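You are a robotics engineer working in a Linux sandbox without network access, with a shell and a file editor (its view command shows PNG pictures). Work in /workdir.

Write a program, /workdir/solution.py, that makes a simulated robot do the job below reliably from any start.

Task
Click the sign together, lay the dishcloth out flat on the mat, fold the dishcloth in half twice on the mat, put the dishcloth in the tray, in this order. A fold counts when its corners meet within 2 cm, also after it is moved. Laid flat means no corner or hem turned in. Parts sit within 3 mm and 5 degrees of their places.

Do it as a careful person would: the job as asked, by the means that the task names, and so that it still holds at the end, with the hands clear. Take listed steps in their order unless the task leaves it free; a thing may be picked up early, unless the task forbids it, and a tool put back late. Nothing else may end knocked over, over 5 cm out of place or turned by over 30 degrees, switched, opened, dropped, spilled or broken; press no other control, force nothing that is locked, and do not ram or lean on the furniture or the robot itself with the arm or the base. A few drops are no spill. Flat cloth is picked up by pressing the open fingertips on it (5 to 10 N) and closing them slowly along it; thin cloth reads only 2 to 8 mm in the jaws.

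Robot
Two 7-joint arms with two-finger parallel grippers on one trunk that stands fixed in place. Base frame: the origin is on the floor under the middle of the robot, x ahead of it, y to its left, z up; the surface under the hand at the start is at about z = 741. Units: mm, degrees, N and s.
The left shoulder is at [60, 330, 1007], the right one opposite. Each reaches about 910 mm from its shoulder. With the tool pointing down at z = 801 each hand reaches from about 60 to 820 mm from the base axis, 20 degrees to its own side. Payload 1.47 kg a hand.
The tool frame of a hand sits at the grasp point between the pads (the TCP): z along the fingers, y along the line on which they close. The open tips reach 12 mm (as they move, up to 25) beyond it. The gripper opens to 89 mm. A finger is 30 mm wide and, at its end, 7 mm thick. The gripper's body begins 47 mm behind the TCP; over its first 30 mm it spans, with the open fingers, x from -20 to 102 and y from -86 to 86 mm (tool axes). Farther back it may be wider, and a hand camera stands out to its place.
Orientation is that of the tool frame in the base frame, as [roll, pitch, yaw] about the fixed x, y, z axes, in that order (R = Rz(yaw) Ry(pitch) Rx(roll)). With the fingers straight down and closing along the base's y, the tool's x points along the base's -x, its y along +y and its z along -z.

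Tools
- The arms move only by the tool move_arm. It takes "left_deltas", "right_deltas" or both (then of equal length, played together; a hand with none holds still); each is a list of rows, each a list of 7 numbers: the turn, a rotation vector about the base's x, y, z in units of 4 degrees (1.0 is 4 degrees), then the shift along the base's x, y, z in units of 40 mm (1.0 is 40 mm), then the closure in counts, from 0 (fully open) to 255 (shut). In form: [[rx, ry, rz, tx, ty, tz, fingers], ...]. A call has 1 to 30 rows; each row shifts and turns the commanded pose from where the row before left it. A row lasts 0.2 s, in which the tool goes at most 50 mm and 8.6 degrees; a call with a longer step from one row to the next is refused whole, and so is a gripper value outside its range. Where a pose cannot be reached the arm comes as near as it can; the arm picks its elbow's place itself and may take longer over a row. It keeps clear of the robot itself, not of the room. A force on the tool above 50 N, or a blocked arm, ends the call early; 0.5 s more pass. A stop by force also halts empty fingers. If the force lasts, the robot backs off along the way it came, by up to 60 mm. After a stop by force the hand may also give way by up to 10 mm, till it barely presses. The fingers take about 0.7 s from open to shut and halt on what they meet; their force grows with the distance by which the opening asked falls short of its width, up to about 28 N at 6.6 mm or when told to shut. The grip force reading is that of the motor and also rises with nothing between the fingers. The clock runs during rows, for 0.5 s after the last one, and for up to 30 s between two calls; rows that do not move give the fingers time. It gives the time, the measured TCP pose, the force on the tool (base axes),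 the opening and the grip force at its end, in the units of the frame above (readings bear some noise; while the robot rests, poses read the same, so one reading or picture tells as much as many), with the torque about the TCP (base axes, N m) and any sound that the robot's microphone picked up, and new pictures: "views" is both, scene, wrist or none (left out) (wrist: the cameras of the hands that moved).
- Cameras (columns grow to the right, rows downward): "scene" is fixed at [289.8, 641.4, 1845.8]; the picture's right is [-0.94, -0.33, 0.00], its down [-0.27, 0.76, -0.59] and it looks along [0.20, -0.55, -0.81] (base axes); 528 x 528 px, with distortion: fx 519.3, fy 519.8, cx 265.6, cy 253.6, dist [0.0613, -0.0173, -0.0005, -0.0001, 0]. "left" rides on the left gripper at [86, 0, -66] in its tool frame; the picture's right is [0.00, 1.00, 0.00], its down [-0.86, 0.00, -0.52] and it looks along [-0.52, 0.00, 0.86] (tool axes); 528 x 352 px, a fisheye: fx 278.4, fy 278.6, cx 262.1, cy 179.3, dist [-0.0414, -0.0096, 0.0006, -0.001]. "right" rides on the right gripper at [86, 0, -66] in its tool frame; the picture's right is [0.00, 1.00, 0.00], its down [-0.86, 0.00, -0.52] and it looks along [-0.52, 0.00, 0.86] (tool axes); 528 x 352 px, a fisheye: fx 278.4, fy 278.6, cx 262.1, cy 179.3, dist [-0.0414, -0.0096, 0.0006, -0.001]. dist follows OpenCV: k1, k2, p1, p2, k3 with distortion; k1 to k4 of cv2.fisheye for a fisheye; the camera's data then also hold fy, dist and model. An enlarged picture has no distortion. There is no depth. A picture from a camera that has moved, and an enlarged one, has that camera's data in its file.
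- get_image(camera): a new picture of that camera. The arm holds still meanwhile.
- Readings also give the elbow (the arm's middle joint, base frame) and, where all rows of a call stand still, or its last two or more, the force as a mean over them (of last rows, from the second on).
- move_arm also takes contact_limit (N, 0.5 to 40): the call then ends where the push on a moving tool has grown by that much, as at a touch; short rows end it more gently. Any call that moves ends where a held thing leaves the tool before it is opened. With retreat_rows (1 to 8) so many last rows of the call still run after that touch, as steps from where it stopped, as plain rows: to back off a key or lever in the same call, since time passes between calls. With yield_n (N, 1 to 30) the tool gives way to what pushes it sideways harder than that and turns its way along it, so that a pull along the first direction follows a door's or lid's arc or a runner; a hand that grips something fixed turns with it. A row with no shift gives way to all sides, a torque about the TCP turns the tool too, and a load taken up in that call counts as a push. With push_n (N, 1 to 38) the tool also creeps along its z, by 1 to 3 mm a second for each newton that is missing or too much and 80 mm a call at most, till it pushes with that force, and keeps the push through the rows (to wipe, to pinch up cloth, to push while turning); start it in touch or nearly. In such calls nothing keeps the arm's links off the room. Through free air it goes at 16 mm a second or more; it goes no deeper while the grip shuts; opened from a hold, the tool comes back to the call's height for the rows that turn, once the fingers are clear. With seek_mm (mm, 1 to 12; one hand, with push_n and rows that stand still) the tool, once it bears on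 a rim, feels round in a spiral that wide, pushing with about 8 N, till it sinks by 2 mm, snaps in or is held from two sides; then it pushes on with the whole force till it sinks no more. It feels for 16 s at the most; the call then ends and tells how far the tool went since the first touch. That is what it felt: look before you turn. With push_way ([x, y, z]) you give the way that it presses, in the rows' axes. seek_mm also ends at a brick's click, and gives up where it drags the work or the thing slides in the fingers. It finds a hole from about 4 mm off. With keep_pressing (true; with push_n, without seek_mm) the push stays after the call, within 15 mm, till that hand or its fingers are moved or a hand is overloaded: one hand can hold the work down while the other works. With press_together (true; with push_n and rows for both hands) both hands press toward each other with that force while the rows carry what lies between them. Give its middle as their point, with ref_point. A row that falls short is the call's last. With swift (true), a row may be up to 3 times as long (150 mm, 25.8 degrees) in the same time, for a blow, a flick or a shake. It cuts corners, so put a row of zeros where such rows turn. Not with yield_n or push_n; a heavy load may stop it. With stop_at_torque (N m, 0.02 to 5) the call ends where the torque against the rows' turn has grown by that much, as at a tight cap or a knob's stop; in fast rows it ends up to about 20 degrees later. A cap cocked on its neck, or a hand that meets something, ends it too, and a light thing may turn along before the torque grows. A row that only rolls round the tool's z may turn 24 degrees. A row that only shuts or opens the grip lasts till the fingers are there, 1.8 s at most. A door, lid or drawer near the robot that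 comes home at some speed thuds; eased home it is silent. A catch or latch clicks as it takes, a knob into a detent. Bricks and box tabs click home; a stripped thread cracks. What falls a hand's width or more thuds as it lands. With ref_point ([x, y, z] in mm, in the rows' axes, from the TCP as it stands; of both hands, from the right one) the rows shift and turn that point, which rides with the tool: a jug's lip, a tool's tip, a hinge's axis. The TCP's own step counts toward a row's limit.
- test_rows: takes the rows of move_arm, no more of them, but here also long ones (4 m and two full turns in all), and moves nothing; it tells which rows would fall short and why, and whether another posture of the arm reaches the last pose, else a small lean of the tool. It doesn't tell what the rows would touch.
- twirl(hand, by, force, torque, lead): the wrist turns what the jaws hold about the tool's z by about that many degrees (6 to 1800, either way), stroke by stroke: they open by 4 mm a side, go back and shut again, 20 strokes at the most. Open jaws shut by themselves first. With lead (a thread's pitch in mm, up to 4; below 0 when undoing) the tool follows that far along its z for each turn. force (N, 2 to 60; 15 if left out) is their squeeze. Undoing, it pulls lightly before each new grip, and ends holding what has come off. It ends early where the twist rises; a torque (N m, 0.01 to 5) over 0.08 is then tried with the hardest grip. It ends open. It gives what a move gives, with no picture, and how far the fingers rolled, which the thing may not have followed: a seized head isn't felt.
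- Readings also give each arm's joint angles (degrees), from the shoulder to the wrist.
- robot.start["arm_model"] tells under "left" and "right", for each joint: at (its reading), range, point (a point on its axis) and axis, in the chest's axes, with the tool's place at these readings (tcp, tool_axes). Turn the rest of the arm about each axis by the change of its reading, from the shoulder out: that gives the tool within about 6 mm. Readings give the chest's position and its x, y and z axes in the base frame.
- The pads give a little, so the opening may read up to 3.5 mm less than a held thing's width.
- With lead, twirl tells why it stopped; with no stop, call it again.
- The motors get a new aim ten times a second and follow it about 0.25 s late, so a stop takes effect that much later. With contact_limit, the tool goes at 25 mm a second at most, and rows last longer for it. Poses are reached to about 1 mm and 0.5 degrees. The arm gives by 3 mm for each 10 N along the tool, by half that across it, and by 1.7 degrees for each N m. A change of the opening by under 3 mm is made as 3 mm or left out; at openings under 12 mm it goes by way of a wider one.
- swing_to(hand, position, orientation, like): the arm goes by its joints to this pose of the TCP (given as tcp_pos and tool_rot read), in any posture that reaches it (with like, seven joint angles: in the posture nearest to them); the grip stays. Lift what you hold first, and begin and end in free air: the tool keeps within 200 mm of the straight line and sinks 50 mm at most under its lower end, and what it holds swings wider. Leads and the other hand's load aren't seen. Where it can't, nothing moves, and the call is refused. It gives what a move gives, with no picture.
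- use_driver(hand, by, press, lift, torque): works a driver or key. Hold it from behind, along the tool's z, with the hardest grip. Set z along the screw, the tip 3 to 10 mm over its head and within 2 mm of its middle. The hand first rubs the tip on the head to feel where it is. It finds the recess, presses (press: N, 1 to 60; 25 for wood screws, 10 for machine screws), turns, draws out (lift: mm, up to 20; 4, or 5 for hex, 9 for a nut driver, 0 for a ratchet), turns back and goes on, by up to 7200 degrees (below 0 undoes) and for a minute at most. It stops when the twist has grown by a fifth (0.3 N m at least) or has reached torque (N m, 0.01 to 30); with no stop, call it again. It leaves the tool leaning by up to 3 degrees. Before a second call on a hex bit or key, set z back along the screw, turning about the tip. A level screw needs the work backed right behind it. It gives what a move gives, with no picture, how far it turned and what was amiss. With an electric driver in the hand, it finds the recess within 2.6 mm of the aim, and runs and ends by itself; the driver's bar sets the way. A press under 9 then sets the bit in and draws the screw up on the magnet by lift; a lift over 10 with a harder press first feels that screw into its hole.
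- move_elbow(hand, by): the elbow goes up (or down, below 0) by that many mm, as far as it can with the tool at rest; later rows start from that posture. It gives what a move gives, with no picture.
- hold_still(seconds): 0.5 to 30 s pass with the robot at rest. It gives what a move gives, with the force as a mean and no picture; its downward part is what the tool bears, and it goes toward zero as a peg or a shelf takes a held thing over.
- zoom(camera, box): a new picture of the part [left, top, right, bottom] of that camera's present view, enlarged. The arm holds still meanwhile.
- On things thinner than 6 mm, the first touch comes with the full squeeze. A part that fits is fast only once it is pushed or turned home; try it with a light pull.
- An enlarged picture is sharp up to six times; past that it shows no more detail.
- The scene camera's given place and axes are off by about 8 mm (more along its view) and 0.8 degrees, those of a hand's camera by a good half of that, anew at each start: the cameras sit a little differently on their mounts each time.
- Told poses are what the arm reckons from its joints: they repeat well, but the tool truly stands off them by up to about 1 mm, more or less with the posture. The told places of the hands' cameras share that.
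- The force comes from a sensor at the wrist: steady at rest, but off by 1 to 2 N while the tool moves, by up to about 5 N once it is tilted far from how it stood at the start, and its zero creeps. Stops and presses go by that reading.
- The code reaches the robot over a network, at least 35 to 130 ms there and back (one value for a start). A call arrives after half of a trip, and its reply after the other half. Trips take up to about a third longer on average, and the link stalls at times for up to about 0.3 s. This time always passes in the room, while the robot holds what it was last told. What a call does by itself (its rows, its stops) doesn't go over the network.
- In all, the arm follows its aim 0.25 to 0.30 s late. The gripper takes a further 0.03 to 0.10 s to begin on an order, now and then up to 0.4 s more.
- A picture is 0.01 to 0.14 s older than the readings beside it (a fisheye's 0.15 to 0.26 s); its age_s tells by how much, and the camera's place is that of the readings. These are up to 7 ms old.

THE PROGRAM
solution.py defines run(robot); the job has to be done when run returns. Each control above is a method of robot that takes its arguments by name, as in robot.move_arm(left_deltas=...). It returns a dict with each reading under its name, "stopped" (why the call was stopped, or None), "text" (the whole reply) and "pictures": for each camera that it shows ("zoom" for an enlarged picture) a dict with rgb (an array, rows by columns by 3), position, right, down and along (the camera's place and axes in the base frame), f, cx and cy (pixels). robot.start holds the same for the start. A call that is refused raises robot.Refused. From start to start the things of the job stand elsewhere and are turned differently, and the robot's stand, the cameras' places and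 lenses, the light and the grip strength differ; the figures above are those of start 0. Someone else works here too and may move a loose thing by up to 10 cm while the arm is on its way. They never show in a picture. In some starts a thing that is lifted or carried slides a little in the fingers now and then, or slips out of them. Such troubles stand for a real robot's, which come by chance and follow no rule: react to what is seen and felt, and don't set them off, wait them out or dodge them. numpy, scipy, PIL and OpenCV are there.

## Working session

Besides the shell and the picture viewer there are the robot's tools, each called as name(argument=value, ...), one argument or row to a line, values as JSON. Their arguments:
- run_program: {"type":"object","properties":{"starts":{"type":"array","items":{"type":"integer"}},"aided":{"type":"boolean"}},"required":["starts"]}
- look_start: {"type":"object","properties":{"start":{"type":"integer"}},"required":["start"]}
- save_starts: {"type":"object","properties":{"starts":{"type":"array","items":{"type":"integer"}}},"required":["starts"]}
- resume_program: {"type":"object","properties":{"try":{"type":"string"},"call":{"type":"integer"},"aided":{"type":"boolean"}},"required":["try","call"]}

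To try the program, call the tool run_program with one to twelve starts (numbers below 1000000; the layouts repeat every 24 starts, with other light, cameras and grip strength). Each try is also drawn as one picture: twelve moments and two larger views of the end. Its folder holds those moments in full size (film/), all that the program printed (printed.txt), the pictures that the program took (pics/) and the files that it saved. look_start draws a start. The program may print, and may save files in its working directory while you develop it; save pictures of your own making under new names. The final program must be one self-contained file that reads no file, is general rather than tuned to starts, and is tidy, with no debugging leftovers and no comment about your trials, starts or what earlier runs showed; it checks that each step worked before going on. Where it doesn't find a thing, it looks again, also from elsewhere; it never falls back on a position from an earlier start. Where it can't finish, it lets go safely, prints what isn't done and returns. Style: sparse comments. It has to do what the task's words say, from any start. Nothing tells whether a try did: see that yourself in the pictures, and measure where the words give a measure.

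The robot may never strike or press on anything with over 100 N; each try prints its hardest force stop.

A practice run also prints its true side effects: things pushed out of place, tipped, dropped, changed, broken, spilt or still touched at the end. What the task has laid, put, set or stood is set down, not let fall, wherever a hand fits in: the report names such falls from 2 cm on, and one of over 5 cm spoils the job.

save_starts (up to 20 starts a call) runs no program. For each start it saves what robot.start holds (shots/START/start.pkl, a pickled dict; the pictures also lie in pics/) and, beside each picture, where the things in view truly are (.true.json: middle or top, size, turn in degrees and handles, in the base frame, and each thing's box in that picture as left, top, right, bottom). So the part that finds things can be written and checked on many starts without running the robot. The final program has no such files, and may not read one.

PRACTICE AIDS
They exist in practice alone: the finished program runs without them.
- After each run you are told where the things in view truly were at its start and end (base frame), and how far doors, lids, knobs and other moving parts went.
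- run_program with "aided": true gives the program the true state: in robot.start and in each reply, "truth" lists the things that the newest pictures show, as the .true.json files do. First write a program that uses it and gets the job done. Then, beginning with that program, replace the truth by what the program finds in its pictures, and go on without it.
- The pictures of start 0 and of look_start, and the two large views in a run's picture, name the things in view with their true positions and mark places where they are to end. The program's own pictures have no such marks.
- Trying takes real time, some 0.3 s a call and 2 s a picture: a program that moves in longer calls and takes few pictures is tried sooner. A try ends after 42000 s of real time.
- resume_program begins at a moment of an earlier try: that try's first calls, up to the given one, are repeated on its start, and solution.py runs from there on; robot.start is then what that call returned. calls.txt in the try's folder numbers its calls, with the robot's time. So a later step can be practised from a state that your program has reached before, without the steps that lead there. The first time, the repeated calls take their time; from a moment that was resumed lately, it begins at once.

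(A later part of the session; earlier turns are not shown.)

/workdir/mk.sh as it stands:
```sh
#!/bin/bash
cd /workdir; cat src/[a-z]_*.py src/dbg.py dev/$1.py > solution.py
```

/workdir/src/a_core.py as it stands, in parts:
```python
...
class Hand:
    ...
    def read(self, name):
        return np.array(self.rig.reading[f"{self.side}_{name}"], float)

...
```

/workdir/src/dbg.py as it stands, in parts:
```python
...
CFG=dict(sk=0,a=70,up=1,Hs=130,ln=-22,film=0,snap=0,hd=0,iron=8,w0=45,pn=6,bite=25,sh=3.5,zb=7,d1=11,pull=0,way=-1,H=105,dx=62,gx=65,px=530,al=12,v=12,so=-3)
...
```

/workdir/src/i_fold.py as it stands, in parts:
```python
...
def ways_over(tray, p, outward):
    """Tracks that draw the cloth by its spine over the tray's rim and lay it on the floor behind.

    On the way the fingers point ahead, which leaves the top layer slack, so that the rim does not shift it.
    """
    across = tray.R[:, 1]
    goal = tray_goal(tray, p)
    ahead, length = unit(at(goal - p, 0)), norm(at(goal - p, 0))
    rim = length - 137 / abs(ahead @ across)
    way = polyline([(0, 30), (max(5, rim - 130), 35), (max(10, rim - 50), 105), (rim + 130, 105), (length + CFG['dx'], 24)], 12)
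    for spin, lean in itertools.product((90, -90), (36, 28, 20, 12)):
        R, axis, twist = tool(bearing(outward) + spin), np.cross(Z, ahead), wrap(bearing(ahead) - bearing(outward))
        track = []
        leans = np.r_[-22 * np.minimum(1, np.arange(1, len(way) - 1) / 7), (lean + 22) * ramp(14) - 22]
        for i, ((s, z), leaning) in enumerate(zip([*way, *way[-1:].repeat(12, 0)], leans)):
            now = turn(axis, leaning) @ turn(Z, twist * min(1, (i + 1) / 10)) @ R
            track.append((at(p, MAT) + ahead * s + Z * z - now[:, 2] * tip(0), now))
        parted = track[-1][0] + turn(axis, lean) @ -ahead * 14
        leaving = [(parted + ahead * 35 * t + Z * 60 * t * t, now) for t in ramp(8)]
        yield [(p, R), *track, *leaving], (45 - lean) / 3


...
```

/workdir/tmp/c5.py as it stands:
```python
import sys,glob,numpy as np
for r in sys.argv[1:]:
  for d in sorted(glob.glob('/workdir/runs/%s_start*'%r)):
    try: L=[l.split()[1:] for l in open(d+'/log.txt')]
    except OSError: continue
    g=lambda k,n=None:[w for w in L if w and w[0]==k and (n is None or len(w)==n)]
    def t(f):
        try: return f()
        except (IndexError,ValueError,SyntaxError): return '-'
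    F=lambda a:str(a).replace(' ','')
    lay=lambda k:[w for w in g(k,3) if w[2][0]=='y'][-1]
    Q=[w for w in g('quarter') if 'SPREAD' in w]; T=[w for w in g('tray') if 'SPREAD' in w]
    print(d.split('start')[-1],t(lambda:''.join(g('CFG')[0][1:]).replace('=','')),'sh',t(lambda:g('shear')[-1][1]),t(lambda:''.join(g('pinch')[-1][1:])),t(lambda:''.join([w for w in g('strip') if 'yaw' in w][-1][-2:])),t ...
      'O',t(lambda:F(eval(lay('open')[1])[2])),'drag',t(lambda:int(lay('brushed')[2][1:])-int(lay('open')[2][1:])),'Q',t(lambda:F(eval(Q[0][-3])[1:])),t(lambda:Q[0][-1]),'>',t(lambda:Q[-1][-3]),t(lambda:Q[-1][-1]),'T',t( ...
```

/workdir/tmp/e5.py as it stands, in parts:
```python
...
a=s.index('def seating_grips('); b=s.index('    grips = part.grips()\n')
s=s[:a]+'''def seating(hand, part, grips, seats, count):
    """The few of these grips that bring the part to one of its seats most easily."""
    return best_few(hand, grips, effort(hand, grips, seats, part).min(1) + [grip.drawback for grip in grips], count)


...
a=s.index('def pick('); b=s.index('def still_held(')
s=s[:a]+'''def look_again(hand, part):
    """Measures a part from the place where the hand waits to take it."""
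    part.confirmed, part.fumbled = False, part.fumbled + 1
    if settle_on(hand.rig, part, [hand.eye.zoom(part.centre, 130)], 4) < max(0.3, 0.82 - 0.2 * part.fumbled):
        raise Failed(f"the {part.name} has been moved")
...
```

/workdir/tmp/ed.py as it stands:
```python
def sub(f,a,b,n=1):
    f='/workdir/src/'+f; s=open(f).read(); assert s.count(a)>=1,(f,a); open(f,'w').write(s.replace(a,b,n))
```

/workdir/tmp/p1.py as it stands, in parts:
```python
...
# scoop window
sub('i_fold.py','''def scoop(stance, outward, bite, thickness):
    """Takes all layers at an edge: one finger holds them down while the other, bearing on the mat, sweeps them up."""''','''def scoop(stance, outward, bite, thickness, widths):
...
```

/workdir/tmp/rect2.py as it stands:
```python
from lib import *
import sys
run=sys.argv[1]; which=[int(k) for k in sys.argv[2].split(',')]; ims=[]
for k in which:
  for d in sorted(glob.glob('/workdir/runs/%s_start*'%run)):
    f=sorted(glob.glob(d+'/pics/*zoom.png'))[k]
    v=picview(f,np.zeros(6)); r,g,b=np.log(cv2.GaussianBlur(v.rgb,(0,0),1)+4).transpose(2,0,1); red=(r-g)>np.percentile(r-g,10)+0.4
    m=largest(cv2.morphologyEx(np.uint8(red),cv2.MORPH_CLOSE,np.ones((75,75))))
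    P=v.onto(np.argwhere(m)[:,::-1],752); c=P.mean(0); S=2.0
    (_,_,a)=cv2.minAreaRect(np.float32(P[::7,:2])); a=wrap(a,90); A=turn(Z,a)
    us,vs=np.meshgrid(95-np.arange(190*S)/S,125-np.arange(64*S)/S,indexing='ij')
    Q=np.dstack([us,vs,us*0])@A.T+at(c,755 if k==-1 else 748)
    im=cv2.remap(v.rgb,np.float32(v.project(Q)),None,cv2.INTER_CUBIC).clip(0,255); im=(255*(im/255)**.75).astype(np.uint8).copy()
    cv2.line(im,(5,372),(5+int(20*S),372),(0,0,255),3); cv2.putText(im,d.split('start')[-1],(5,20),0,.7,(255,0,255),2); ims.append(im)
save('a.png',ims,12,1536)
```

```bash
cd /workdir && python3 - <<'E'
import glob,re,numpy as np
n=0; V=[]
for d in sorted(glob.glob('runs/1[3-6]*_start*')):
    try: L=open(d+'/log.txt').read()
    except OSError: continue
    m=re.search(r'strip m(\S+) a(\S+) yaw (\S+) B-T left,right (\S+) (\S+)',L)
    if not m: continue
    n+=1; l,r=eval(m[4]),eval(m[5])
    o=re.findall(r'open m\S+ a\S+ yaw (\S+) at (\S+) warp (\S+) err (\S+)(.*)',L)
    if abs(l[0])>7 or abs(r[0]-5)>7 or abs(l[1]+4)>7: print(d[5:],m[1],m[2],m[3],l,r,re.findall(r'pinch (.*)',L)[-1:],re.findall(r'held (.*)',L)[-1:],o[-1:],re.findall(r'level (.*)',L)[-1:],re.findall(r'CFG (.*)',L))
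    else: V.append(l+r)
print(n,np.mean(V,0).round(1),np.std(V,0).round(1))
E
sed -n 48,56p runs/167_start72/calls.txt | cut -c1-250; grep -E "open|level|pinch" runs/167_start72/log.txt | cut -c1-150
```

```text
134_start124 0.91 0.97 90 [22, -1] [2, -8] ['[4.0, 2.6]'] ['[2.3, 2.6]'] [('88', '[-6,0]', '5', '4', '')] ['[10.  2.]'] []
135_start72 0.92 0.98 102 [8, -7] [4, -10] ['[2.4, 2.4]'] ['[2.4, 2.4]'] [('88', '[-6,2]', '3', '4', '')] ['[2. 2.]'] ['bite=22,b2=0']
139_start72 0.91 0.97 102 [20, -4] [6, -7] ['[4.8, 2.4]'] ['[2.7, 2.4]'] [('88', '[-6,0]', '3', '3', '')] ['[ 8. -1.]'] ['sense=1,bite=44,lean=0']
142_start98 0.98 1.03 100 [1, 8] [-32, 5] ['[2.4, 5.1]'] ['[2.4, 2.4]'] [('90', '[4,20]', '7', '14', '')] ['[ 0. -2.]'] ['sh=2']
143_start72 0.92 0.98 102 [11, -6] [5, -10] ['[2.4, 2.4]'] ['[2.4, 2.4]'] [('88', '[-6,2]', '3', '4', '')] ['[ 4. -0.]'] ['sh=4']
147_start148 0.97 1.05 88 [38, 7] [0, 7] ['[2.3, 2.9]'] ['[2.3, 2.9]'] [('90', '[0,6]', '12', '19', '')] ['[-1. -2.]'] []
149_start72 0.92 0.98 102 [20, -6] [5, -10] ['[2.4, 2.4]'] ['[2.4, 2.4]'] [('88', '[-6,0]', '3', '3', ' w [286,277]')] ['[3. 4.]'] ['so=22,bite=25']
150_start73 0.70 1.09 102 [7, -122] [232, 143] ['[4.0, 1.6]'] ['[1.9, 0.0]'] [('90', '[2,8]', '5', '5', ' w [284,283]')] ['[ 2. -1.]'] ['o1=42,off=5,zb=10,pn=6']
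150_start90 0.96 1.04 92 [56, -9] [0, 11] ['[3.2, 2.8]'] ['[0.4, 2.8]'] [('90', '[6,4]', '2', '4', ' w [283,283]')] ['[ 1. -4.]'] ['o1=42,off=-5,zb=7,pn=3']
159_start83 0.90 0.97 98 [18, -4] [4, -11] ['[2.5, 2.5]'] ['[2.5, 2.5]'] [('88', '[4,10]', '5', '4', ' w [283,279]')] ['[0. 0.]'] []
163_start72 0.92 0.98 102 [14, -7] [6, -10] ['[5.1, 2.4]'] ['[2.4, 2.4]'] [('88', '[-6,2]', '4', '3', ' w [286,278]')] ['[-2.  2.]'] ['d1=13,ps=-22']
164_start91 0.92 0.98 88 [48, -30] [4, -9] ['[2.3, 2.3]'] ['[2.3, 2.3]'] [('88', '[4,18]', '3', '4', ' w [282,282]')] ['[ 1. -6.]'] ['d1=11']
167_start72 0.93 0.98 102 [24, -5] [4, -9] ['[2.4, 2.4]'] ['[2.4, 2.4]'] [('90', '[4,6]', '1', '5', ' w [281,281]')] ['[-12.  -8.]'] ['a=70,sk=12,d1=9']
305 [-0.7 -4.1  4.4 -6.6] [1.5 1.8 1.3 1.5]
48 93.4 s get_image
49 95.4 s swing_to
50 97.4 s swing_to
51 98.6 s move_arm
52 100.9 s swing_to
53 102.3 s hold_still
54 102.4 s get_image
55 103.2 s get_image
56 105.9 s swing_to
#12 open [[-174,560,0],[-217,297,-67],[102,150,1],[201,413,0]]
#12 open m0.87 a0.91 yaw -22 at [-32,350] warp 3 err 53 w [288,283]
#33 open [[116,-207,1],[-164,-174,1],[-143,199,1],[133,193,1]]
#33 open m0.87 a0.93 yaw 87 at [-8,4] warp 15 err 4 w [284,277]
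#55 open [[-137,-202,1],[-142,198,1],[137,202,1],[140,-198,1]]
#55 open m0.93 a0.97 yaw 90 at [4,6] warp 1 err 5 w [281,281]
#69 level [  9. -10.]
#70 level [ -5. -11.]
#71 level [7. 7.]
#72 level [4. 7.]
#73 level [-12.  -8.]
#74 pinch [2.4, 2.4]
#105 open [[22,-4,0],[1,-5,2],[2,-15,18]] y209
```

```bash
cd /workdir && for d in 134_start124 135_start72 139_start72 143_start72 149_start72 159_start83 163_start72 164_start91 167_start72 166_start72 166_start77 166_start83; do echo $d $(grep -E " place " runs/$d/log.txt | cut -d' ' -f3-) $(grep -E "strip \[\[" runs/$d/log.txt | head -1| cut -d' ' -f3-) $(grep -E "open \[\[.*\]\]$" runs/$d/log.txt | tail -1| cut -d' ' -f3-); done; python3 - <<'E'
import glob,re,numpy as np,collections
R=collections.defaultdict(list)
for d in sorted(glob.glob('/workdir/runs/1[3-6]*_start*')):
    try: L=open(d+'/log.txt').read()
    except OSError: continue
    m=re.search(r'strip m(\S+) a(\S+) yaw (\S+) B-T left,right (\S+) (\S+)',L)
    if not m or '150_' in d: continue
    o=re.findall(r'open (\[\[.*\]\])\n',L[:m.start()])
    if not o: continue
    C=np.array(eval(o[-1]),float)[:,:2]; c=C.mean(0); k=lambda d:C[((C-c)@d).argmax()]
    left=(k((1,1))+k((-1,1)))/2; right=(k((1,-1))+k((-1,-1)))/2; a=np.degrees(np.arctan2(*(left-right)[::-1]))
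    R[int(round(a))].append(eval(m[4])[0])
for k in sorted(R): print(k,len(R[k]),sorted(R[k])[-6:])
E
```

```text
134_start124 [30,0,0] 91 [[50,205,1],[72,206,1],[82,-189,3],[80,-197,3]] [[127,-206,1],[-155,-196,1],[-142,200,1],[133,187,1]]
135_start72 [30,0,0] 102 [[27,204,1],[33,213,2],[121,-177,3],[119,-188,2]] [[125,-205,1],[-156,-196,1],[-144,199,1],[134,193,1]]
139_start72 [30,0,0] 102 [[13,202,1],[32,210,1],[119,-180,3],[114,-188,2]] [[123,-208,1],[-157,-195,1],[-143,198,1],[134,190,1]]
143_start72 [30,0,0] 102 [[24,203,1],[33,211,2],[120,-179,3],[117,-190,2]] [[122,-208,1],[-158,-195,1],[-142,199,1],[134,190,1]]
149_start72 [30,0,0] 102 [[11,204,1],[29,214,1],[119,-174,4],[116,-185,2]] [[124,-208,1],[-157,-197,1],[-143,198,1],[133,190,1]]
159_start83 [30,0,0] 98 [[29,205,1],[46,211,1],[105,-180,3],[102,-191,2]] [[-143,-191,1],[-135,201,1],[144,197,1],[137,-198,1]]
163_start72 [30,0,0] 102 [[19,203,1],[31,213,1],[120,-177,2],[116,-188,2]] [[126,-205,1],[-156,-196,1],[-144,198,1],[133,193,1]]
164_start91 [30,50,0] 88 [[34,231,0],[83,259,0],[74,-137,3],[70,-146,2]] [[138,-185,1],[-143,-189,1],[-139,214,1],[139,211,1]]
167_start72 [30,0,0] 102 [[8,205,1],[30,215,1],[118,-174,3],[116,-184,2]] [[-137,-202,1],[-142,198,1],[137,202,1],[140,-198,1]]
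166_start72 [30,0,0] 102 [[37,205,1],[36,208,2],[119,-184,3],[114,-191,2]] [[126,-205,1],[-155,-197,1],[-144,198,1],[133,193,1]]
166_start77 [30,0,0] 102 [[36,207,1],[35,212,3],[120,-181,3],[119,-188,2]] [[132,-204,1],[-148,-202,1],[-142,198,1],[137,198,1]]
166_start83 [30,0,0] 98 [[53,202,1],[51,204,2],[106,-190,3],[103,-198,2]] [[134,-202,1],[-147,-198,1],[-133,201,1],[147,191,1]]
86 1 [0]
87 6 [-3, -2, -2, -2, -2, -1]
88 59 [2, 2, 8, 11, 20, 20]
89 98 [2, 2, 3, 14, 18, 22]
90 105 [2, 4, 4, 6, 38, 48]
91 23 [1, 1, 2, 2, 2, 24]
92 2 [-1, 4]
```

```bash
cd /workdir/tmp && python3 - <<'E'
from ed import sub
sub('i_fold.py',"(length + CFG['dx'], 24)], 12)","(length + CFG['dx'] + 3, 40), (length + CFG['dx'], 24)], 12)")
E
grep -n -A6 "^def polyline" ../src/a_core.py; cd /workdir; cat > dev/cfgs.txt <<'E'
76 a=47,dx=72,d1=10
77 a=47,dx=72,d1=10
78 a=47,dx=72,d1=10
79 a=47,dx=72,d1=10
83 a=47,dx=72,d1=10
94 a=47,dx=72,d1=10
* a=70,dx=72,d1=9
E
./mk.sh e69
```

```text
85:def polyline(points, step):
86-    points = np.array(points, float)
87-    s = np.r_[0, np.cumsum(norm(np.diff(points, axis=0)))]
88-    marks = ramp(int(np.ceil(s[-1] / step))) * s[-1]
89-    return np.stack([np.interp(marks, s, column) for column in points.T], 1)
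90-
91-
```

run_program(
  starts=[76,77,78,79,83,94,80,82,89,85,95,74],
  aided=true,
)

```text
start 76: the program ran to its end; ended at 420 s after 228 calls; force stops 0; side effects: none; picture: runs/168_start76/film.png
truly, at the start (base frame, mm): card frame middle [619.0, -209.0, 769.0], turned 18.0 degrees; offer card middle [644.0, 78.0, 778.0], turned -92.0 degrees; header clip middle [706.0, 148.0, 755.0], turned 96.0 degrees; sign post middle [659.0, -328.0, 749.0], turned 115.0 degrees; sign post middle [742.0, -320.0, 749.0], turned -153.0 degrees; dishcloth middle [402.0, 270.0, 739.0], its own corners [[249.0, 472.0, 741.0], [223.0, 204.0, 671.0], [547.0, 77.0, 742.0], [631.0, 345.0, 741.0]], 100% lying open; mat top [440.0, -150.0, 741.0], turned -90.0 degrees; show tray top [490.0, -585.0, 744.0], turned -92.0 degrees
truly, at the end (base frame, mm): card frame middle [619.0, -209.0, 769.0], turned 18.0 degrees; offer card middle [644.0, 78.0, 778.0], turned -92.0 degrees; header clip middle [706.0, 148.0, 755.0], turned 96.0 degrees; sign post middle [659.0, -328.0, 749.0], turned 115.0 degrees; sign post middle [742.0, -320.0, 749.0], turned -153.0 degrees; dishcloth middle [417.0, -576.0, 750.0], its own corners [[504.0, -506.0, 749.0], [486.0, -484.0, 749.0], [486.0, -481.0, 747.0], [486.0, -484.0, 745.0]], 27% lying open; mat top [440.0, -150.0, 741.0], turned -90.0 degrees; show tray top [490.0, -585.0, 744.0], turned -92.0 degrees; tray middle [490.0, -585.0, 771.0], turned -92.0 degrees
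Trying again: not all layers of the cloth were taken.

start 77: the program ran to its end; ended at 361 s after 203 calls; force stops 0; side effects: none; picture: runs/168_start77/film.png
truly, at the start (base frame, mm): card frame middle [683.0, -55.0, 768.0], turned -178.0 degrees; offer card middle [697.0, 162.0, 778.0], turned -103.0 degrees; header clip middle [634.0, 251.0, 755.0], turned 95.0 degrees; sign post middle [738.0, -223.0, 749.0], turned 125.0 degrees; sign post middle [677.0, -166.0, 749.0], turned -86.0 degrees; dishcloth middle [400.0, 307.0, 739.0], its own corners [[221.0, 406.0, 675.0], [227.0, 132.0, 738.0], [622.0, 213.0, 741.0], [561.0, 488.0, 741.0]], 100% lying open; mat top [440.0, -50.0, 741.0], turned -90.0 degrees; show tray top [524.0, -487.0, 744.0], turned -81.0 degrees; sign foot middle [665.0, 50.0, 752.0], turned -90.0 degrees; card block middle [696.0, 162.0, 750.0], turned -103.0 degrees; tray middle [524.0, -487.0, 771.0], turned -81.0 degrees
truly, at the end (base frame, mm): card frame middle [683.0, -55.0, 768.0], turned -178.0 degrees; offer card middle [697.0, 162.0, 778.0], turned -103.0 degrees; header clip middle [634.0, 251.0, 755.0], turned 95.0 degrees; sign post middle [738.0, -223.0, 749.0], turned 125.0 degrees; sign post middle [677.0, -166.0, 749.0], turned -86.0 degrees; dishcloth middle [509.0, -491.0, 749.0], its own corners [[565.0, -392.0, 748.0], [540.0, -378.0, 751.0], [544.0, -377.0, 749.0], [547.0, -381.0, 745.0]], 28% lying open; mat top [440.0, -50.0, 741.0], turned -90.0 degrees; show tray top [524.0, -487.0, 744.0], turned -81.0 degrees; tray middle [524.0, -487.0, 771.0], turned -81.0 degrees
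Trying again: not all layers of the cloth were taken.

start 78: the program ran to its end; ended at 301 s after 159 calls; force stops 0; side effects: none; picture: runs/168_start78/film.png
truly, at the start (base frame, mm): card frame middle [730.0, -184.0, 768.0], turned 11.0 degrees; offer card middle [705.0, 273.0, 778.0], turned -88.0 degrees; header clip middle [632.0, 271.0, 755.0], turned 58.0 degrees; sign post middle [732.0, 163.0, 749.0], turned -108.0 degrees; sign post middle [698.0, 32.0, 749.0], turned -12.0 degrees; dishcloth middle [421.0, 375.0, 740.0], its own corners [[241.0, 553.0, 741.0], [213.0, 275.0, 709.0], [593.0, 205.0, 742.0], [638.0, 483.0, 741.0]], 100% lying open; mat top [440.0, 50.0, 741.0], turned -90.0 degrees; show tray top [475.0, -394.0, 744.0], turned -90.0 degrees; tray middle [475.0, -394.0, 771.0], turned -90.0 degrees; sign foot middle [665.0, 150.0, 752.0], turned -90.0 degrees; card block middle [703.0, 273.0, 750.0], turned -88.0 degrees
truly, at the end (base frame, mm): card frame middle [730.0, -184.0, 768.0], turned 11.0 degrees; offer card middle [705.0, 273.0, 778.0], turned -88.0 degrees; header clip middle [632.0, 271.0, 755.0], turned 58.0 degrees; sign post middle [732.0, 163.0, 749.0], turned -108.0 degrees; sign post middle [698.0, 32.0, 749.0], turned -12.0 degrees; dishcloth middle [441.0, -391.0, 749.0], its own corners [[508.0, -299.0, 750.0], [506.0, -296.0, 749.0], [506.0, -292.0, 747.0], [506.0, -295.0, 745.0]], 26% lying open; mat top [440.0, 50.0, 741.0], turned -90.0 degrees; show tray top [475.0, -394.0, 744.0], turned -90.0 degrees; tray middle [475.0, -394.0, 771.0], turned -90.0 degrees

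start 79: the program ran to its end; ended at 374 s after 203 calls; force stops 0; side effects: none; picture: runs/168_start79/film.png
truly, at the start (base frame, mm): card frame middle [712.0, -244.0, 768.0], turned 175.0 degrees; offer card middle [581.0, 219.0, 778.0], turned -60.0 degrees; header clip middle [592.0, 334.0, 755.0], turned -137.0 degrees; sign post middle [651.0, -147.0, 749.0], turned -98.0 degrees; sign post middle [597.0, -94.0, 749.0], turned 95.0 degrees; dishcloth middle [361.0, 337.0, 739.0], its own corners [[212.0, 542.0, 741.0], [173.0, 276.0, 679.0], [502.0, 141.0, 742.0], [592.0, 407.0, 741.0]], 100% lying open; mat top [390.0, -50.0, 741.0], turned -90.0 degrees; show tray top [499.0, -434.0, 744.0], turned -95.0 degrees; card block middle [579.0, 218.0, 750.0], turned -60.0 degrees; sign foot middle [615.0, 50.0, 752.0], turned -90.0 degrees; leaflet middle [812.0, 90.0, 873.0], turned -90.0 degrees
truly, at the end (base frame, mm): card frame middle [712.0, -244.0, 768.0], turned 175.0 degrees; offer card middle [581.0, 219.0, 778.0], turned -60.0 degrees; header clip middle [586.0, 335.0, 755.0], turned -144.0 degrees; sign post middle [651.0, -147.0, 749.0], turned -98.0 degrees; sign post middle [597.0, -94.0, 749.0], turned 95.0 degrees; dishcloth middle [426.0, -437.0, 750.0], its own corners [[491.0, -338.0, 750.0], [491.0, -340.0, 746.0], [499.0, -350.0, 746.0], [502.0, -358.0, 745.0]], 27% lying open; mat top [390.0, -50.0, 741.0], turned -90.0 degrees; show tray top [499.0, -434.0, 744.0], turned -95.0 degrees; tray middle [499.0, -434.0, 772.0], turned -95.0 degrees
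Trying again: not all layers of the cloth were taken.

start 83: the program ran to its end; ended at 308 s after 170 calls; force stops 0; side effects: none; picture: runs/168_start83/film.png
truly, at the start (base frame, mm): card frame middle [715.0, -44.0, 768.0], turned 104.0 degrees; offer card middle [625.0, 317.0, 778.0], turned -119.0 degrees; header clip middle [758.0, 407.0, 755.0], turned -20.0 degrees; sign post middle [694.0, -169.0, 749.0], turned -71.0 degrees; sign post middle [615.0, 53.0, 750.0], turned -17.0 degrees; dishcloth middle [400.0, 460.0, 739.0], its own corners [[233.0, 651.0, 740.0], [225.0, 379.0, 673.0], [556.0, 276.0, 742.0], [623.0, 549.0, 741.0]], 99% lying open; mat top [440.0, 50.0, 741.0], turned -90.0 degrees; show tray top [565.0, -367.0, 744.0], turned -94.0 degrees; card block middle [623.0, 318.0, 750.0], turned -119.0 degrees; tray middle [565.0, -367.0, 771.0], turned -94.0 degrees; sign foot middle [665.0, 150.0, 752.0], turned -90.0 degrees
truly, at the end (base frame, mm): card frame middle [715.0, -44.0, 768.0], turned 104.0 degrees; offer card middle [625.0, 317.0, 778.0], turned -119.0 degrees; header clip middle [758.0, 407.0, 755.0], turned -20.0 degrees; sign post middle [694.0, -169.0, 749.0], turned -71.0 degrees; sign post middle [615.0, 53.0, 750.0], turned -17.0 degrees; dishcloth middle [497.0, -372.0, 750.0], its own corners [[560.0, -271.0, 748.0], [560.0, -275.0, 747.0], [560.0, -276.0, 746.0], [563.0, -285.0, 745.0]], 27% lying open; mat top [440.0, 50.0, 741.0], turned -90.0 degrees; show tray top [565.0, -367.0, 744.0], turned -94.0 degrees; tray middle [565.0, -367.0, 771.0], turned -94.0 degrees; stock carton middle [870.0, -470.0, 795.0], turned -90.0 degrees

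start 94: the program ran to its end; ended at 339 s after 179 calls; force stops 0; side effects: none; picture: runs/168_start94/film.png
truly, at the start (base frame, mm): card frame middle [702.0, -204.0, 768.0], turned -170.0 degrees; offer card middle [639.0, 302.0, 778.0], turned -62.0 degrees; header clip middle [679.0, 409.0, 755.0], turned 107.0 degrees; sign post middle [761.0, -99.0, 749.0], turned -139.0 degrees; sign post middle [645.0, -81.0, 749.0], turned -127.0 degrees; dishcloth middle [405.0, 338.0, 739.0], its own corners [[227.0, 515.0, 731.0], [223.0, 237.0, 686.0], [576.0, 168.0, 742.0], [620.0, 446.0, 741.0]], 100% lying open; mat top [440.0, 0.0, 741.0], turned -90.0 degrees; show tray top [540.0, -423.0, 744.0], turned -98.0 degrees; card block middle [637.0, 301.0, 750.0], turned -62.0 degrees; tray middle [540.0, -423.0, 771.0], turned -98.0 degrees; sign foot middle [665.0, 100.0, 752.0], turned -90.0 degrees
truly, at the end (base frame, mm): card frame middle [702.0, -204.0, 768.0], turned -170.0 degrees; offer card middle [639.0, 302.0, 778.0], turned -62.0 degrees; header clip middle [679.0, 409.0, 755.0], turned 107.0 degrees; sign post middle [761.0, -99.0, 749.0], turned -139.0 degrees; sign post middle [645.0, -81.0, 749.0], turned -127.0 degrees; dishcloth middle [469.0, -415.0, 751.0], its own corners [[531.0, -319.0, 750.0], [529.0, -321.0, 748.0], [533.0, -316.0, 746.0], [534.0, -322.0, 745.0]], 26% lying open; mat top [440.0, 0.0, 741.0], turned -90.0 degrees; show tray top [540.0, -423.0, 744.0], turned -98.0 degrees; tray middle [540.0, -423.0, 771.0], turned -98.0 degrees

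start 80: the program ran to its end; ended at 389 s after 200 calls; force stops 0; side effects: none; picture: runs/168_start80/film.png
truly, at the start (base frame, mm): card frame middle [684.0, -127.0, 768.0], turned -114.0 degrees; offer card middle [679.0, 257.0, 778.0], turned -88.0 degrees; header clip middle [702.0, 403.0, 755.0], turned 6.0 degrees; sign post middle [610.0, 261.0, 749.0], turned -27.0 degrees; sign post middle [803.0, -183.0, 749.0], turned 130.0 degrees; dishcloth middle [409.0, 314.0, 740.0], its own corners [[273.0, 526.0, 741.0], [222.0, 265.0, 677.0], [545.0, 121.0, 742.0], [633.0, 347.0, 741.0]], 97% lying open; mat top [440.0, 0.0, 741.0], turned -90.0 degrees; show tray top [522.0, -421.0, 744.0], turned -87.0 degrees; card block middle [677.0, 256.0, 750.0], turned -88.0 degrees; sign foot middle [665.0, 100.0, 752.0], turned -90.0 degrees; tray middle [522.0, -421.0, 771.0], turned -87.0 degrees
truly, at the end (base frame, mm): card frame middle [684.0, -127.0, 768.0], turned -114.0 degrees; offer card middle [679.0, 257.0, 778.0], turned -88.0 degrees; header clip middle [702.0, 403.0, 755.0], turned 6.0 degrees; sign post middle [610.0, 261.0, 749.0], turned -27.0 degrees; sign post middle [803.0, -183.0, 749.0], turned 130.0 degrees; dishcloth middle [468.0, -427.0, 749.0], its own corners [[528.0, -324.0, 755.0], [523.0, -324.0, 748.0], [523.0, -325.0, 746.0], [527.0, -333.0, 745.0]], 27% lying open; mat top [440.0, 0.0, 741.0], turned -90.0 degrees; show tray top [522.0, -421.0, 744.0], turned -87.0 degrees; tray middle [522.0, -421.0, 771.0], turned -87.0 degrees

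start 82: the program ran to its end; ended at 284 s after 157 calls; force stops 0; side effects: none; picture: runs/168_start82/film.png
truly, at the start (base frame, mm): card frame middle [700.0, -240.0, 768.0], turned -79.0 degrees; offer card middle [743.0, 162.0, 778.0], turned -100.0 degrees; header clip middle [721.0, 269.0, 755.0], turned -3.0 degrees; sign post middle [676.0, -98.0, 750.0], turned -20.0 degrees; sign post middle [767.0, -70.0, 749.0], turned 109.0 degrees; dishcloth middle [461.0, 312.0, 740.0], its own corners [[267.0, 431.0, 698.0], [274.0, 153.0, 736.0], [673.0, 198.0, 741.0], [637.0, 477.0, 741.0]], 100% lying open; mat top [490.0, -50.0, 741.0], turned -90.0 degrees; show tray top [592.0, -472.0, 744.0], turned -91.0 degrees; sign foot middle [715.0, 50.0, 752.0], turned -90.0 degrees
truly, at the end (base frame, mm): card frame middle [700.0, -240.0, 768.0], turned -79.0 degrees; offer card middle [743.0, 162.0, 778.0], turned -100.0 degrees; header clip middle [721.0, 269.0, 755.0], turned -3.0 degrees; sign post middle [676.0, -98.0, 750.0], turned -20.0 degrees; sign post middle [767.0, -70.0, 749.0], turned 109.0 degrees; dishcloth middle [515.0, -471.0, 750.0], its own corners [[582.0, -373.0, 753.0], [569.0, -365.0, 751.0], [565.0, -366.0, 749.0], [569.0, -375.0, 745.0]], 28% lying open; mat top [490.0, -50.0, 741.0], turned -90.0 degrees; show tray top [592.0, -472.0, 744.0], turned -91.0 degrees; tray middle [592.0, -472.0, 771.0], turned -91.0 degrees

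start 89: the program ran to its end; ended at 466 s after 257 calls; force stops 0; side effects: none; picture: runs/168_start89/film.png
truly, at the start (base frame, mm): card frame middle [640.0, -146.0, 769.0], turned -168.0 degrees; offer card middle [687.0, 216.0, 778.0], turned -70.0 degrees; header clip middle [716.0, 326.0, 755.0], turned -90.0 degrees; sign post middle [650.0, -49.0, 749.0], turned 162.0 degrees; sign post middle [723.0, -103.0, 749.0], turned -98.0 degrees; dishcloth middle [384.0, 328.0, 736.0], its own corners [[230.0, 485.0, 689.0], [228.0, 206.0, 674.0], [569.0, 178.0, 742.0], [584.0, 459.0, 741.0]], 92% lying open; mat top [440.0, 0.0, 741.0], turned -90.0 degrees; show tray top [495.0, -425.0, 744.0], turned -99.0 degrees; tray middle [495.0, -425.0, 771.0], turned -99.0 degrees; card block middle [686.0, 216.0, 750.0], turned -70.0 degrees; sign foot middle [665.0, 100.0, 752.0], turned -90.0 degrees; leaflet middle [860.0, 113.0, 873.0], turned -88.0 degrees; stock carton middle [870.0, -520.0, 795.0], turned -90.0 degrees
truly, at the end (base frame, mm): card frame middle [640.0, -146.0, 769.0], turned -168.0 degrees; offer card middle [687.0, 216.0, 778.0], turned -70.0 degrees; header clip middle [716.0, 326.0, 755.0], turned -90.0 degrees; sign post middle [650.0, -49.0, 749.0], turned 162.0 degrees; sign post middle [723.0, -103.0, 749.0], turned -98.0 degrees; dishcloth middle [433.0, -404.0, 750.0], its own corners [[542.0, -347.0, 748.0], [491.0, -301.0, 781.0], [492.0, -316.0, 752.0], [494.0, -323.0, 745.0]], 30% lying open; mat top [440.0, 0.0, 741.0], turned -90.0 degrees; show tray top [495.0, -425.0, 744.0], turned -99.0 degrees; tray middle [495.0, -425.0, 771.0], turned -99.0 degrees
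Trying again: not all layers of the cloth were taken.
Trying again: not all layers of the cloth were taken.

start 85: the program ran to its end; ended at 337 s after 178 calls; force stops 0; side effects: none; picture: runs/168_start85/film.png
truly, at the start (base frame, mm): card frame middle [709.0, -202.0, 768.0], turned -128.0 degrees; offer card middle [615.0, 223.0, 778.0], turned -64.0 degrees; header clip middle [547.0, 405.0, 755.0], turned 57.0 degrees; sign post middle [599.0, -66.0, 775.0], turned -109.0 degrees; sign post middle [591.0, -142.0, 749.0], turned -141.0 degrees; dishcloth middle [373.0, 349.0, 742.0], its own corners [[222.0, 549.0, 741.0], [165.0, 282.0, 697.0], [521.0, 160.0, 742.0], [585.0, 426.0, 751.0]], 100% lying open; mat top [390.0, -50.0, 741.0], turned -90.0 degrees; show tray top [501.0, -437.0, 744.0], turned -84.0 degrees; card block middle [613.0, 223.0, 750.0], turned -64.0 degrees; sign foot middle [615.0, 50.0, 752.0], turned -90.0 degrees; tray middle [501.0, -437.0, 771.0], turned -84.0 degrees; leaflet middle [774.0, 87.0, 873.0], turned -91.0 degrees
truly, at the end (base frame, mm): card frame middle [709.0, -202.0, 768.0], turned -128.0 degrees; offer card middle [615.0, 223.0, 778.0], turned -64.0 degrees; header clip middle [547.0, 405.0, 755.0], turned 57.0 degrees; sign post middle [599.0, -66.0, 775.0], turned -109.0 degrees; sign post middle [591.0, -142.0, 749.0], turned -141.0 degrees; dishcloth middle [446.0, -451.0, 750.0], its own corners [[501.0, -345.0, 756.0], [500.0, -347.0, 748.0], [500.0, -349.0, 747.0], [506.0, -358.0, 745.0]], 27% lying open; mat top [390.0, -50.0, 741.0], turned -90.0 degrees; show tray top [501.0, -437.0, 744.0], turned -84.0 degrees; tray middle [501.0, -437.0, 771.0], turned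 -84.0 degrees

start 95: the program ran to its end; ended at 297 s after 157 calls; force stops 0; side effects: none; picture: runs/168_start95/film.png
truly, at the start (base frame, mm): card frame middle [769.0, -265.0, 768.0], turned -172.0 degrees; offer card middle [757.0, 193.0, 778.0], turned -61.0 degrees; header clip middle [639.0, 404.0, 755.0], turned -21.0 degrees; sign post middle [698.0, -104.0, 749.0], turned 169.0 degrees; sign post middle [768.0, 85.0, 749.0], turned 62.0 degrees; dishcloth middle [460.0, 263.0, 740.0], its own corners [[267.0, 393.0, 703.0], [269.0, 113.0, 731.0], [666.0, 141.0, 741.0], [633.0, 399.0, 772.0]], 100% lying open; mat top [490.0, -50.0, 741.0], turned -90.0 degrees; show tray top [537.0, -486.0, 744.0], turned -103.0 degrees; tray middle [537.0, -486.0, 771.0], turned -103.0 degrees; card block middle [756.0, 192.0, 750.0], turned -61.0 degrees; sign foot middle [715.0, 50.0, 752.0], turned -90.0 degrees
truly, at the end (base frame, mm): card frame middle [769.0, -265.0, 768.0], turned -172.0 degrees; offer card middle [757.0, 193.0, 778.0], turned -61.0 degrees; header clip middle [639.0, 404.0, 755.0], turned -21.0 degrees; sign post middle [698.0, -104.0, 749.0], turned 169.0 degrees; sign post middle [768.0, 85.0, 749.0], turned 62.0 degrees; dishcloth middle [465.0, -470.0, 750.0], its own corners [[540.0, -384.0, 757.0], [535.0, -381.0, 748.0], [540.0, -380.0, 747.0], [541.0, -384.0, 745.0]], 27% lying open; mat top [490.0, -50.0, 741.0], turned -90.0 degrees; show tray top [537.0, -486.0, 744.0], turned -103.0 degrees; tray middle [537.0, -486.0, 771.0], turned -103.0 degrees

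start 74: the program ran to its end; ended at 274 s after 148 calls; force stops 0; side effects: none; picture: runs/168_start74/film.png
truly, at the start (base frame, mm): card frame middle [746.0, -218.0, 768.0], turned 42.0 degrees; offer card middle [724.0, 163.0, 778.0], turned -62.0 degrees; header clip middle [749.0, 254.0, 755.0], turned -138.0 degrees; sign post middle [667.0, -189.0, 749.0], turned -68.0 degrees; dishcloth middle [449.0, 237.0, 739.0], its own corners [[273.0, 397.0, 711.0], [276.0, 119.0, 690.0], [634.0, 90.0, 742.0], [655.0, 361.0, 741.0]], 95% lying open; mat top [490.0, -100.0, 741.0], turned -90.0 degrees; show tray top [610.0, -449.0, 744.0], turned -94.0 degrees; card block middle [723.0, 162.0, 750.0], turned -62.0 degrees; sign foot middle [715.0, 0.0, 752.0], turned -90.0 degrees
truly, at the end (base frame, mm): card frame middle [746.0, -218.0, 768.0], turned 42.0 degrees; offer card middle [724.0, 163.0, 778.0], turned -62.0 degrees; header clip middle [749.0, 254.0, 755.0], turned -138.0 degrees; sign post middle [615.0, 198.0, 749.0], turned 124.0 degrees; sign post middle [667.0, -189.0, 749.0], turned -68.0 degrees; dishcloth middle [541.0, -441.0, 750.0], its own corners [[599.0, -347.0, 763.0], [594.0, -341.0, 753.0], [602.0, -341.0, 752.0], [605.0, -345.0, 745.0]], 27% lying open; mat top [490.0, -100.0, 741.0], turned -90.0 degrees; show tray top [610.0, -449.0, 744.0], turned -94.0 degrees; tray middle [610.0, -449.0, 771.0], turned -94.0 degrees
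```

```bash
cd /workdir && python3 tmp/c5.py 168 | cut -c1-240; cd tmp; rm -f a.png; python3 rect2.py 168 -2,-1
```

```text
74 a70,dx72,d19 sh [7,9] [2.8,2.8] [-2,-5][5,-6] r p60 sc 7/6 4/4 O [9,-4,20] drag 11 Q [[4,6,1],[9,6,14]] 21 > [[-2,-4,-1],[4,7,1],[2,1,13]] 16 T [[-3,-4,-7],[8,1,1],[4,-6,11]] 19 m0.90
76 a47,dx72,d110 sh [7,16] [2.3,2.3] [1,-1][5,-5] r p4 sc 7/4 2/2 6/3 O [9,-14,9] drag 4 Q [[-3,3,1],[17,13,1]] 22 > [[1,-1,-2],[-2,3,1],[-5,-6,3]] 10 T [[0,-3,-2],[0,-3,2],[-21,-23,2]] 31 m0.96
77 a47,dx72,d110 sh [5,12] [3.7,3.1] [-1,-5][4,-7] r p0 sc 4/4 3/2 6/3 O [15,-9,6] drag 2 Q [[2,0,2],[13,4,3]] 18 > [[-1,-5,-1],[2,-1,2],[-4,-11,4]] 12 T [[-2,-5,-4],[4,0,2],[-17,-19,-1]] 29 m0.92
78 a47,dx72,d110 sh [5,11] [2.4,2.4] [-1,-5][5,-7] l p1 sc 8/4 4/4 O [2,-3,4] drag 12 Q [[-4,1,2],[0,-1,4]] 7 > [[0,-5,-1],[-3,1,2],[-3,-2,4]] 7 T [[0,-3,-2],[0,-4,2],[-2,-7,3]] 8 m0.90
79 a47,dx72,d110 sh [5,14] [2.4,2.4] [0,-3][6,-5] r p28 sc 8/4 7/2 7/3 O [26,11,5] drag 0 Q [[13,17,-2],[23,15,1]] 29 > [[1,-3,-2],[13,16,-2],[13,8,2]] 23 T [[-3,-8,-1],[8,10,0],[8,12,4]] 23 m0.90
80 a70,dx72,d19 sh [2,11] [3.6,4.0] [-1,-5][5,-8] r p0 sc 8/6 3/3 O [5,-4,15] drag 3 Q [[1,5,1],[7,14,9]] 22 > [[0,-5,-1],[1,5,1],[-4,6,7]] 14 T [[-3,-8,-1],[0,1,2],[-5,0,9]] 13 m0.89
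82 a70,dx72,d19 sh [7,9] [2.4,2.4] [0,-4][4,-6] r p0 sc 9/6 3/3 O [10,1,13] drag 3 Q [[1,6,0],[7,14,3]] 20 > [[0,-4,-2],[1,6,0],[-4,6,3]] 12 T [[-3,-9,-4],[-4,1,2],[-16,-9,4]] 19 m0.89
83 a47,dx72,d110 sh [8,11] [2.5,2.5] [1,-2][5,-7] l p0 sc 8/6 4/3 O [12,11,2] drag 28 Q [[2,11,-1],[9,13,2]] 17 > [[1,-2,-2],[2,12,-1],[3,10,2]] 13 T [[-3,-9,-1],[0,1,1],[0,5,2]] 15 m0.87
85 a70,dx72,d19 sh [15,15] [5.2,5.6] [-1,-5][4,-6] r p17 sc 9/6 4/4 O [8,-2,15] drag 2 Q [[2,4,1],[11,14,8]] 25 > [[-1,-4,-1],[3,5,1],[1,6,6]] 13 T [[-5,-10,-2],[0,2,1],[-2,4,9]] 18 m0.90
89 a70,dx72,d19 sh [8,16] [2.5,2.5] [0,-3][4,-6] l p1 sc 11/10 2/2 2/2 9/6 O [8,14,13] drag 21 Q [[-1,21,-2],[7,24,6]] 29 > [[0,-4,-1],[0,23,-2],[-14,6,4]] 27 T [[-2,-7,-7],[1,15,29],[-50,-31,-4]] 76 m0.94
94 a47,dx72,d110 sh [3,13] [2.3,2.3] [-2,-6][4,-7] r p1 sc 8/6 7/3 O [12,-2,4] drag 0 Q [[3,-1,2],[9,0,4]] 13 > [[0,-5,-1],[4,0,2],[6,-1,4]] 9 T [[-1,-6,-1],[4,-5,2],[2,-3,4]] 7 m0.85
95 a70,dx72,d19 sh [5,14] [2.5,5.6] [0,-5][3,-7] r p4 sc 6/6 3/3 O [5,-4,16] drag 11 Q [[2,3,1],[5,6,9]] 16 > [[0,-6,-1],[3,3,1],[1,1,10]] 13 T [[-1,-4,-2],[5,-2,1],[0,-4,10]] 12 m0.88
```

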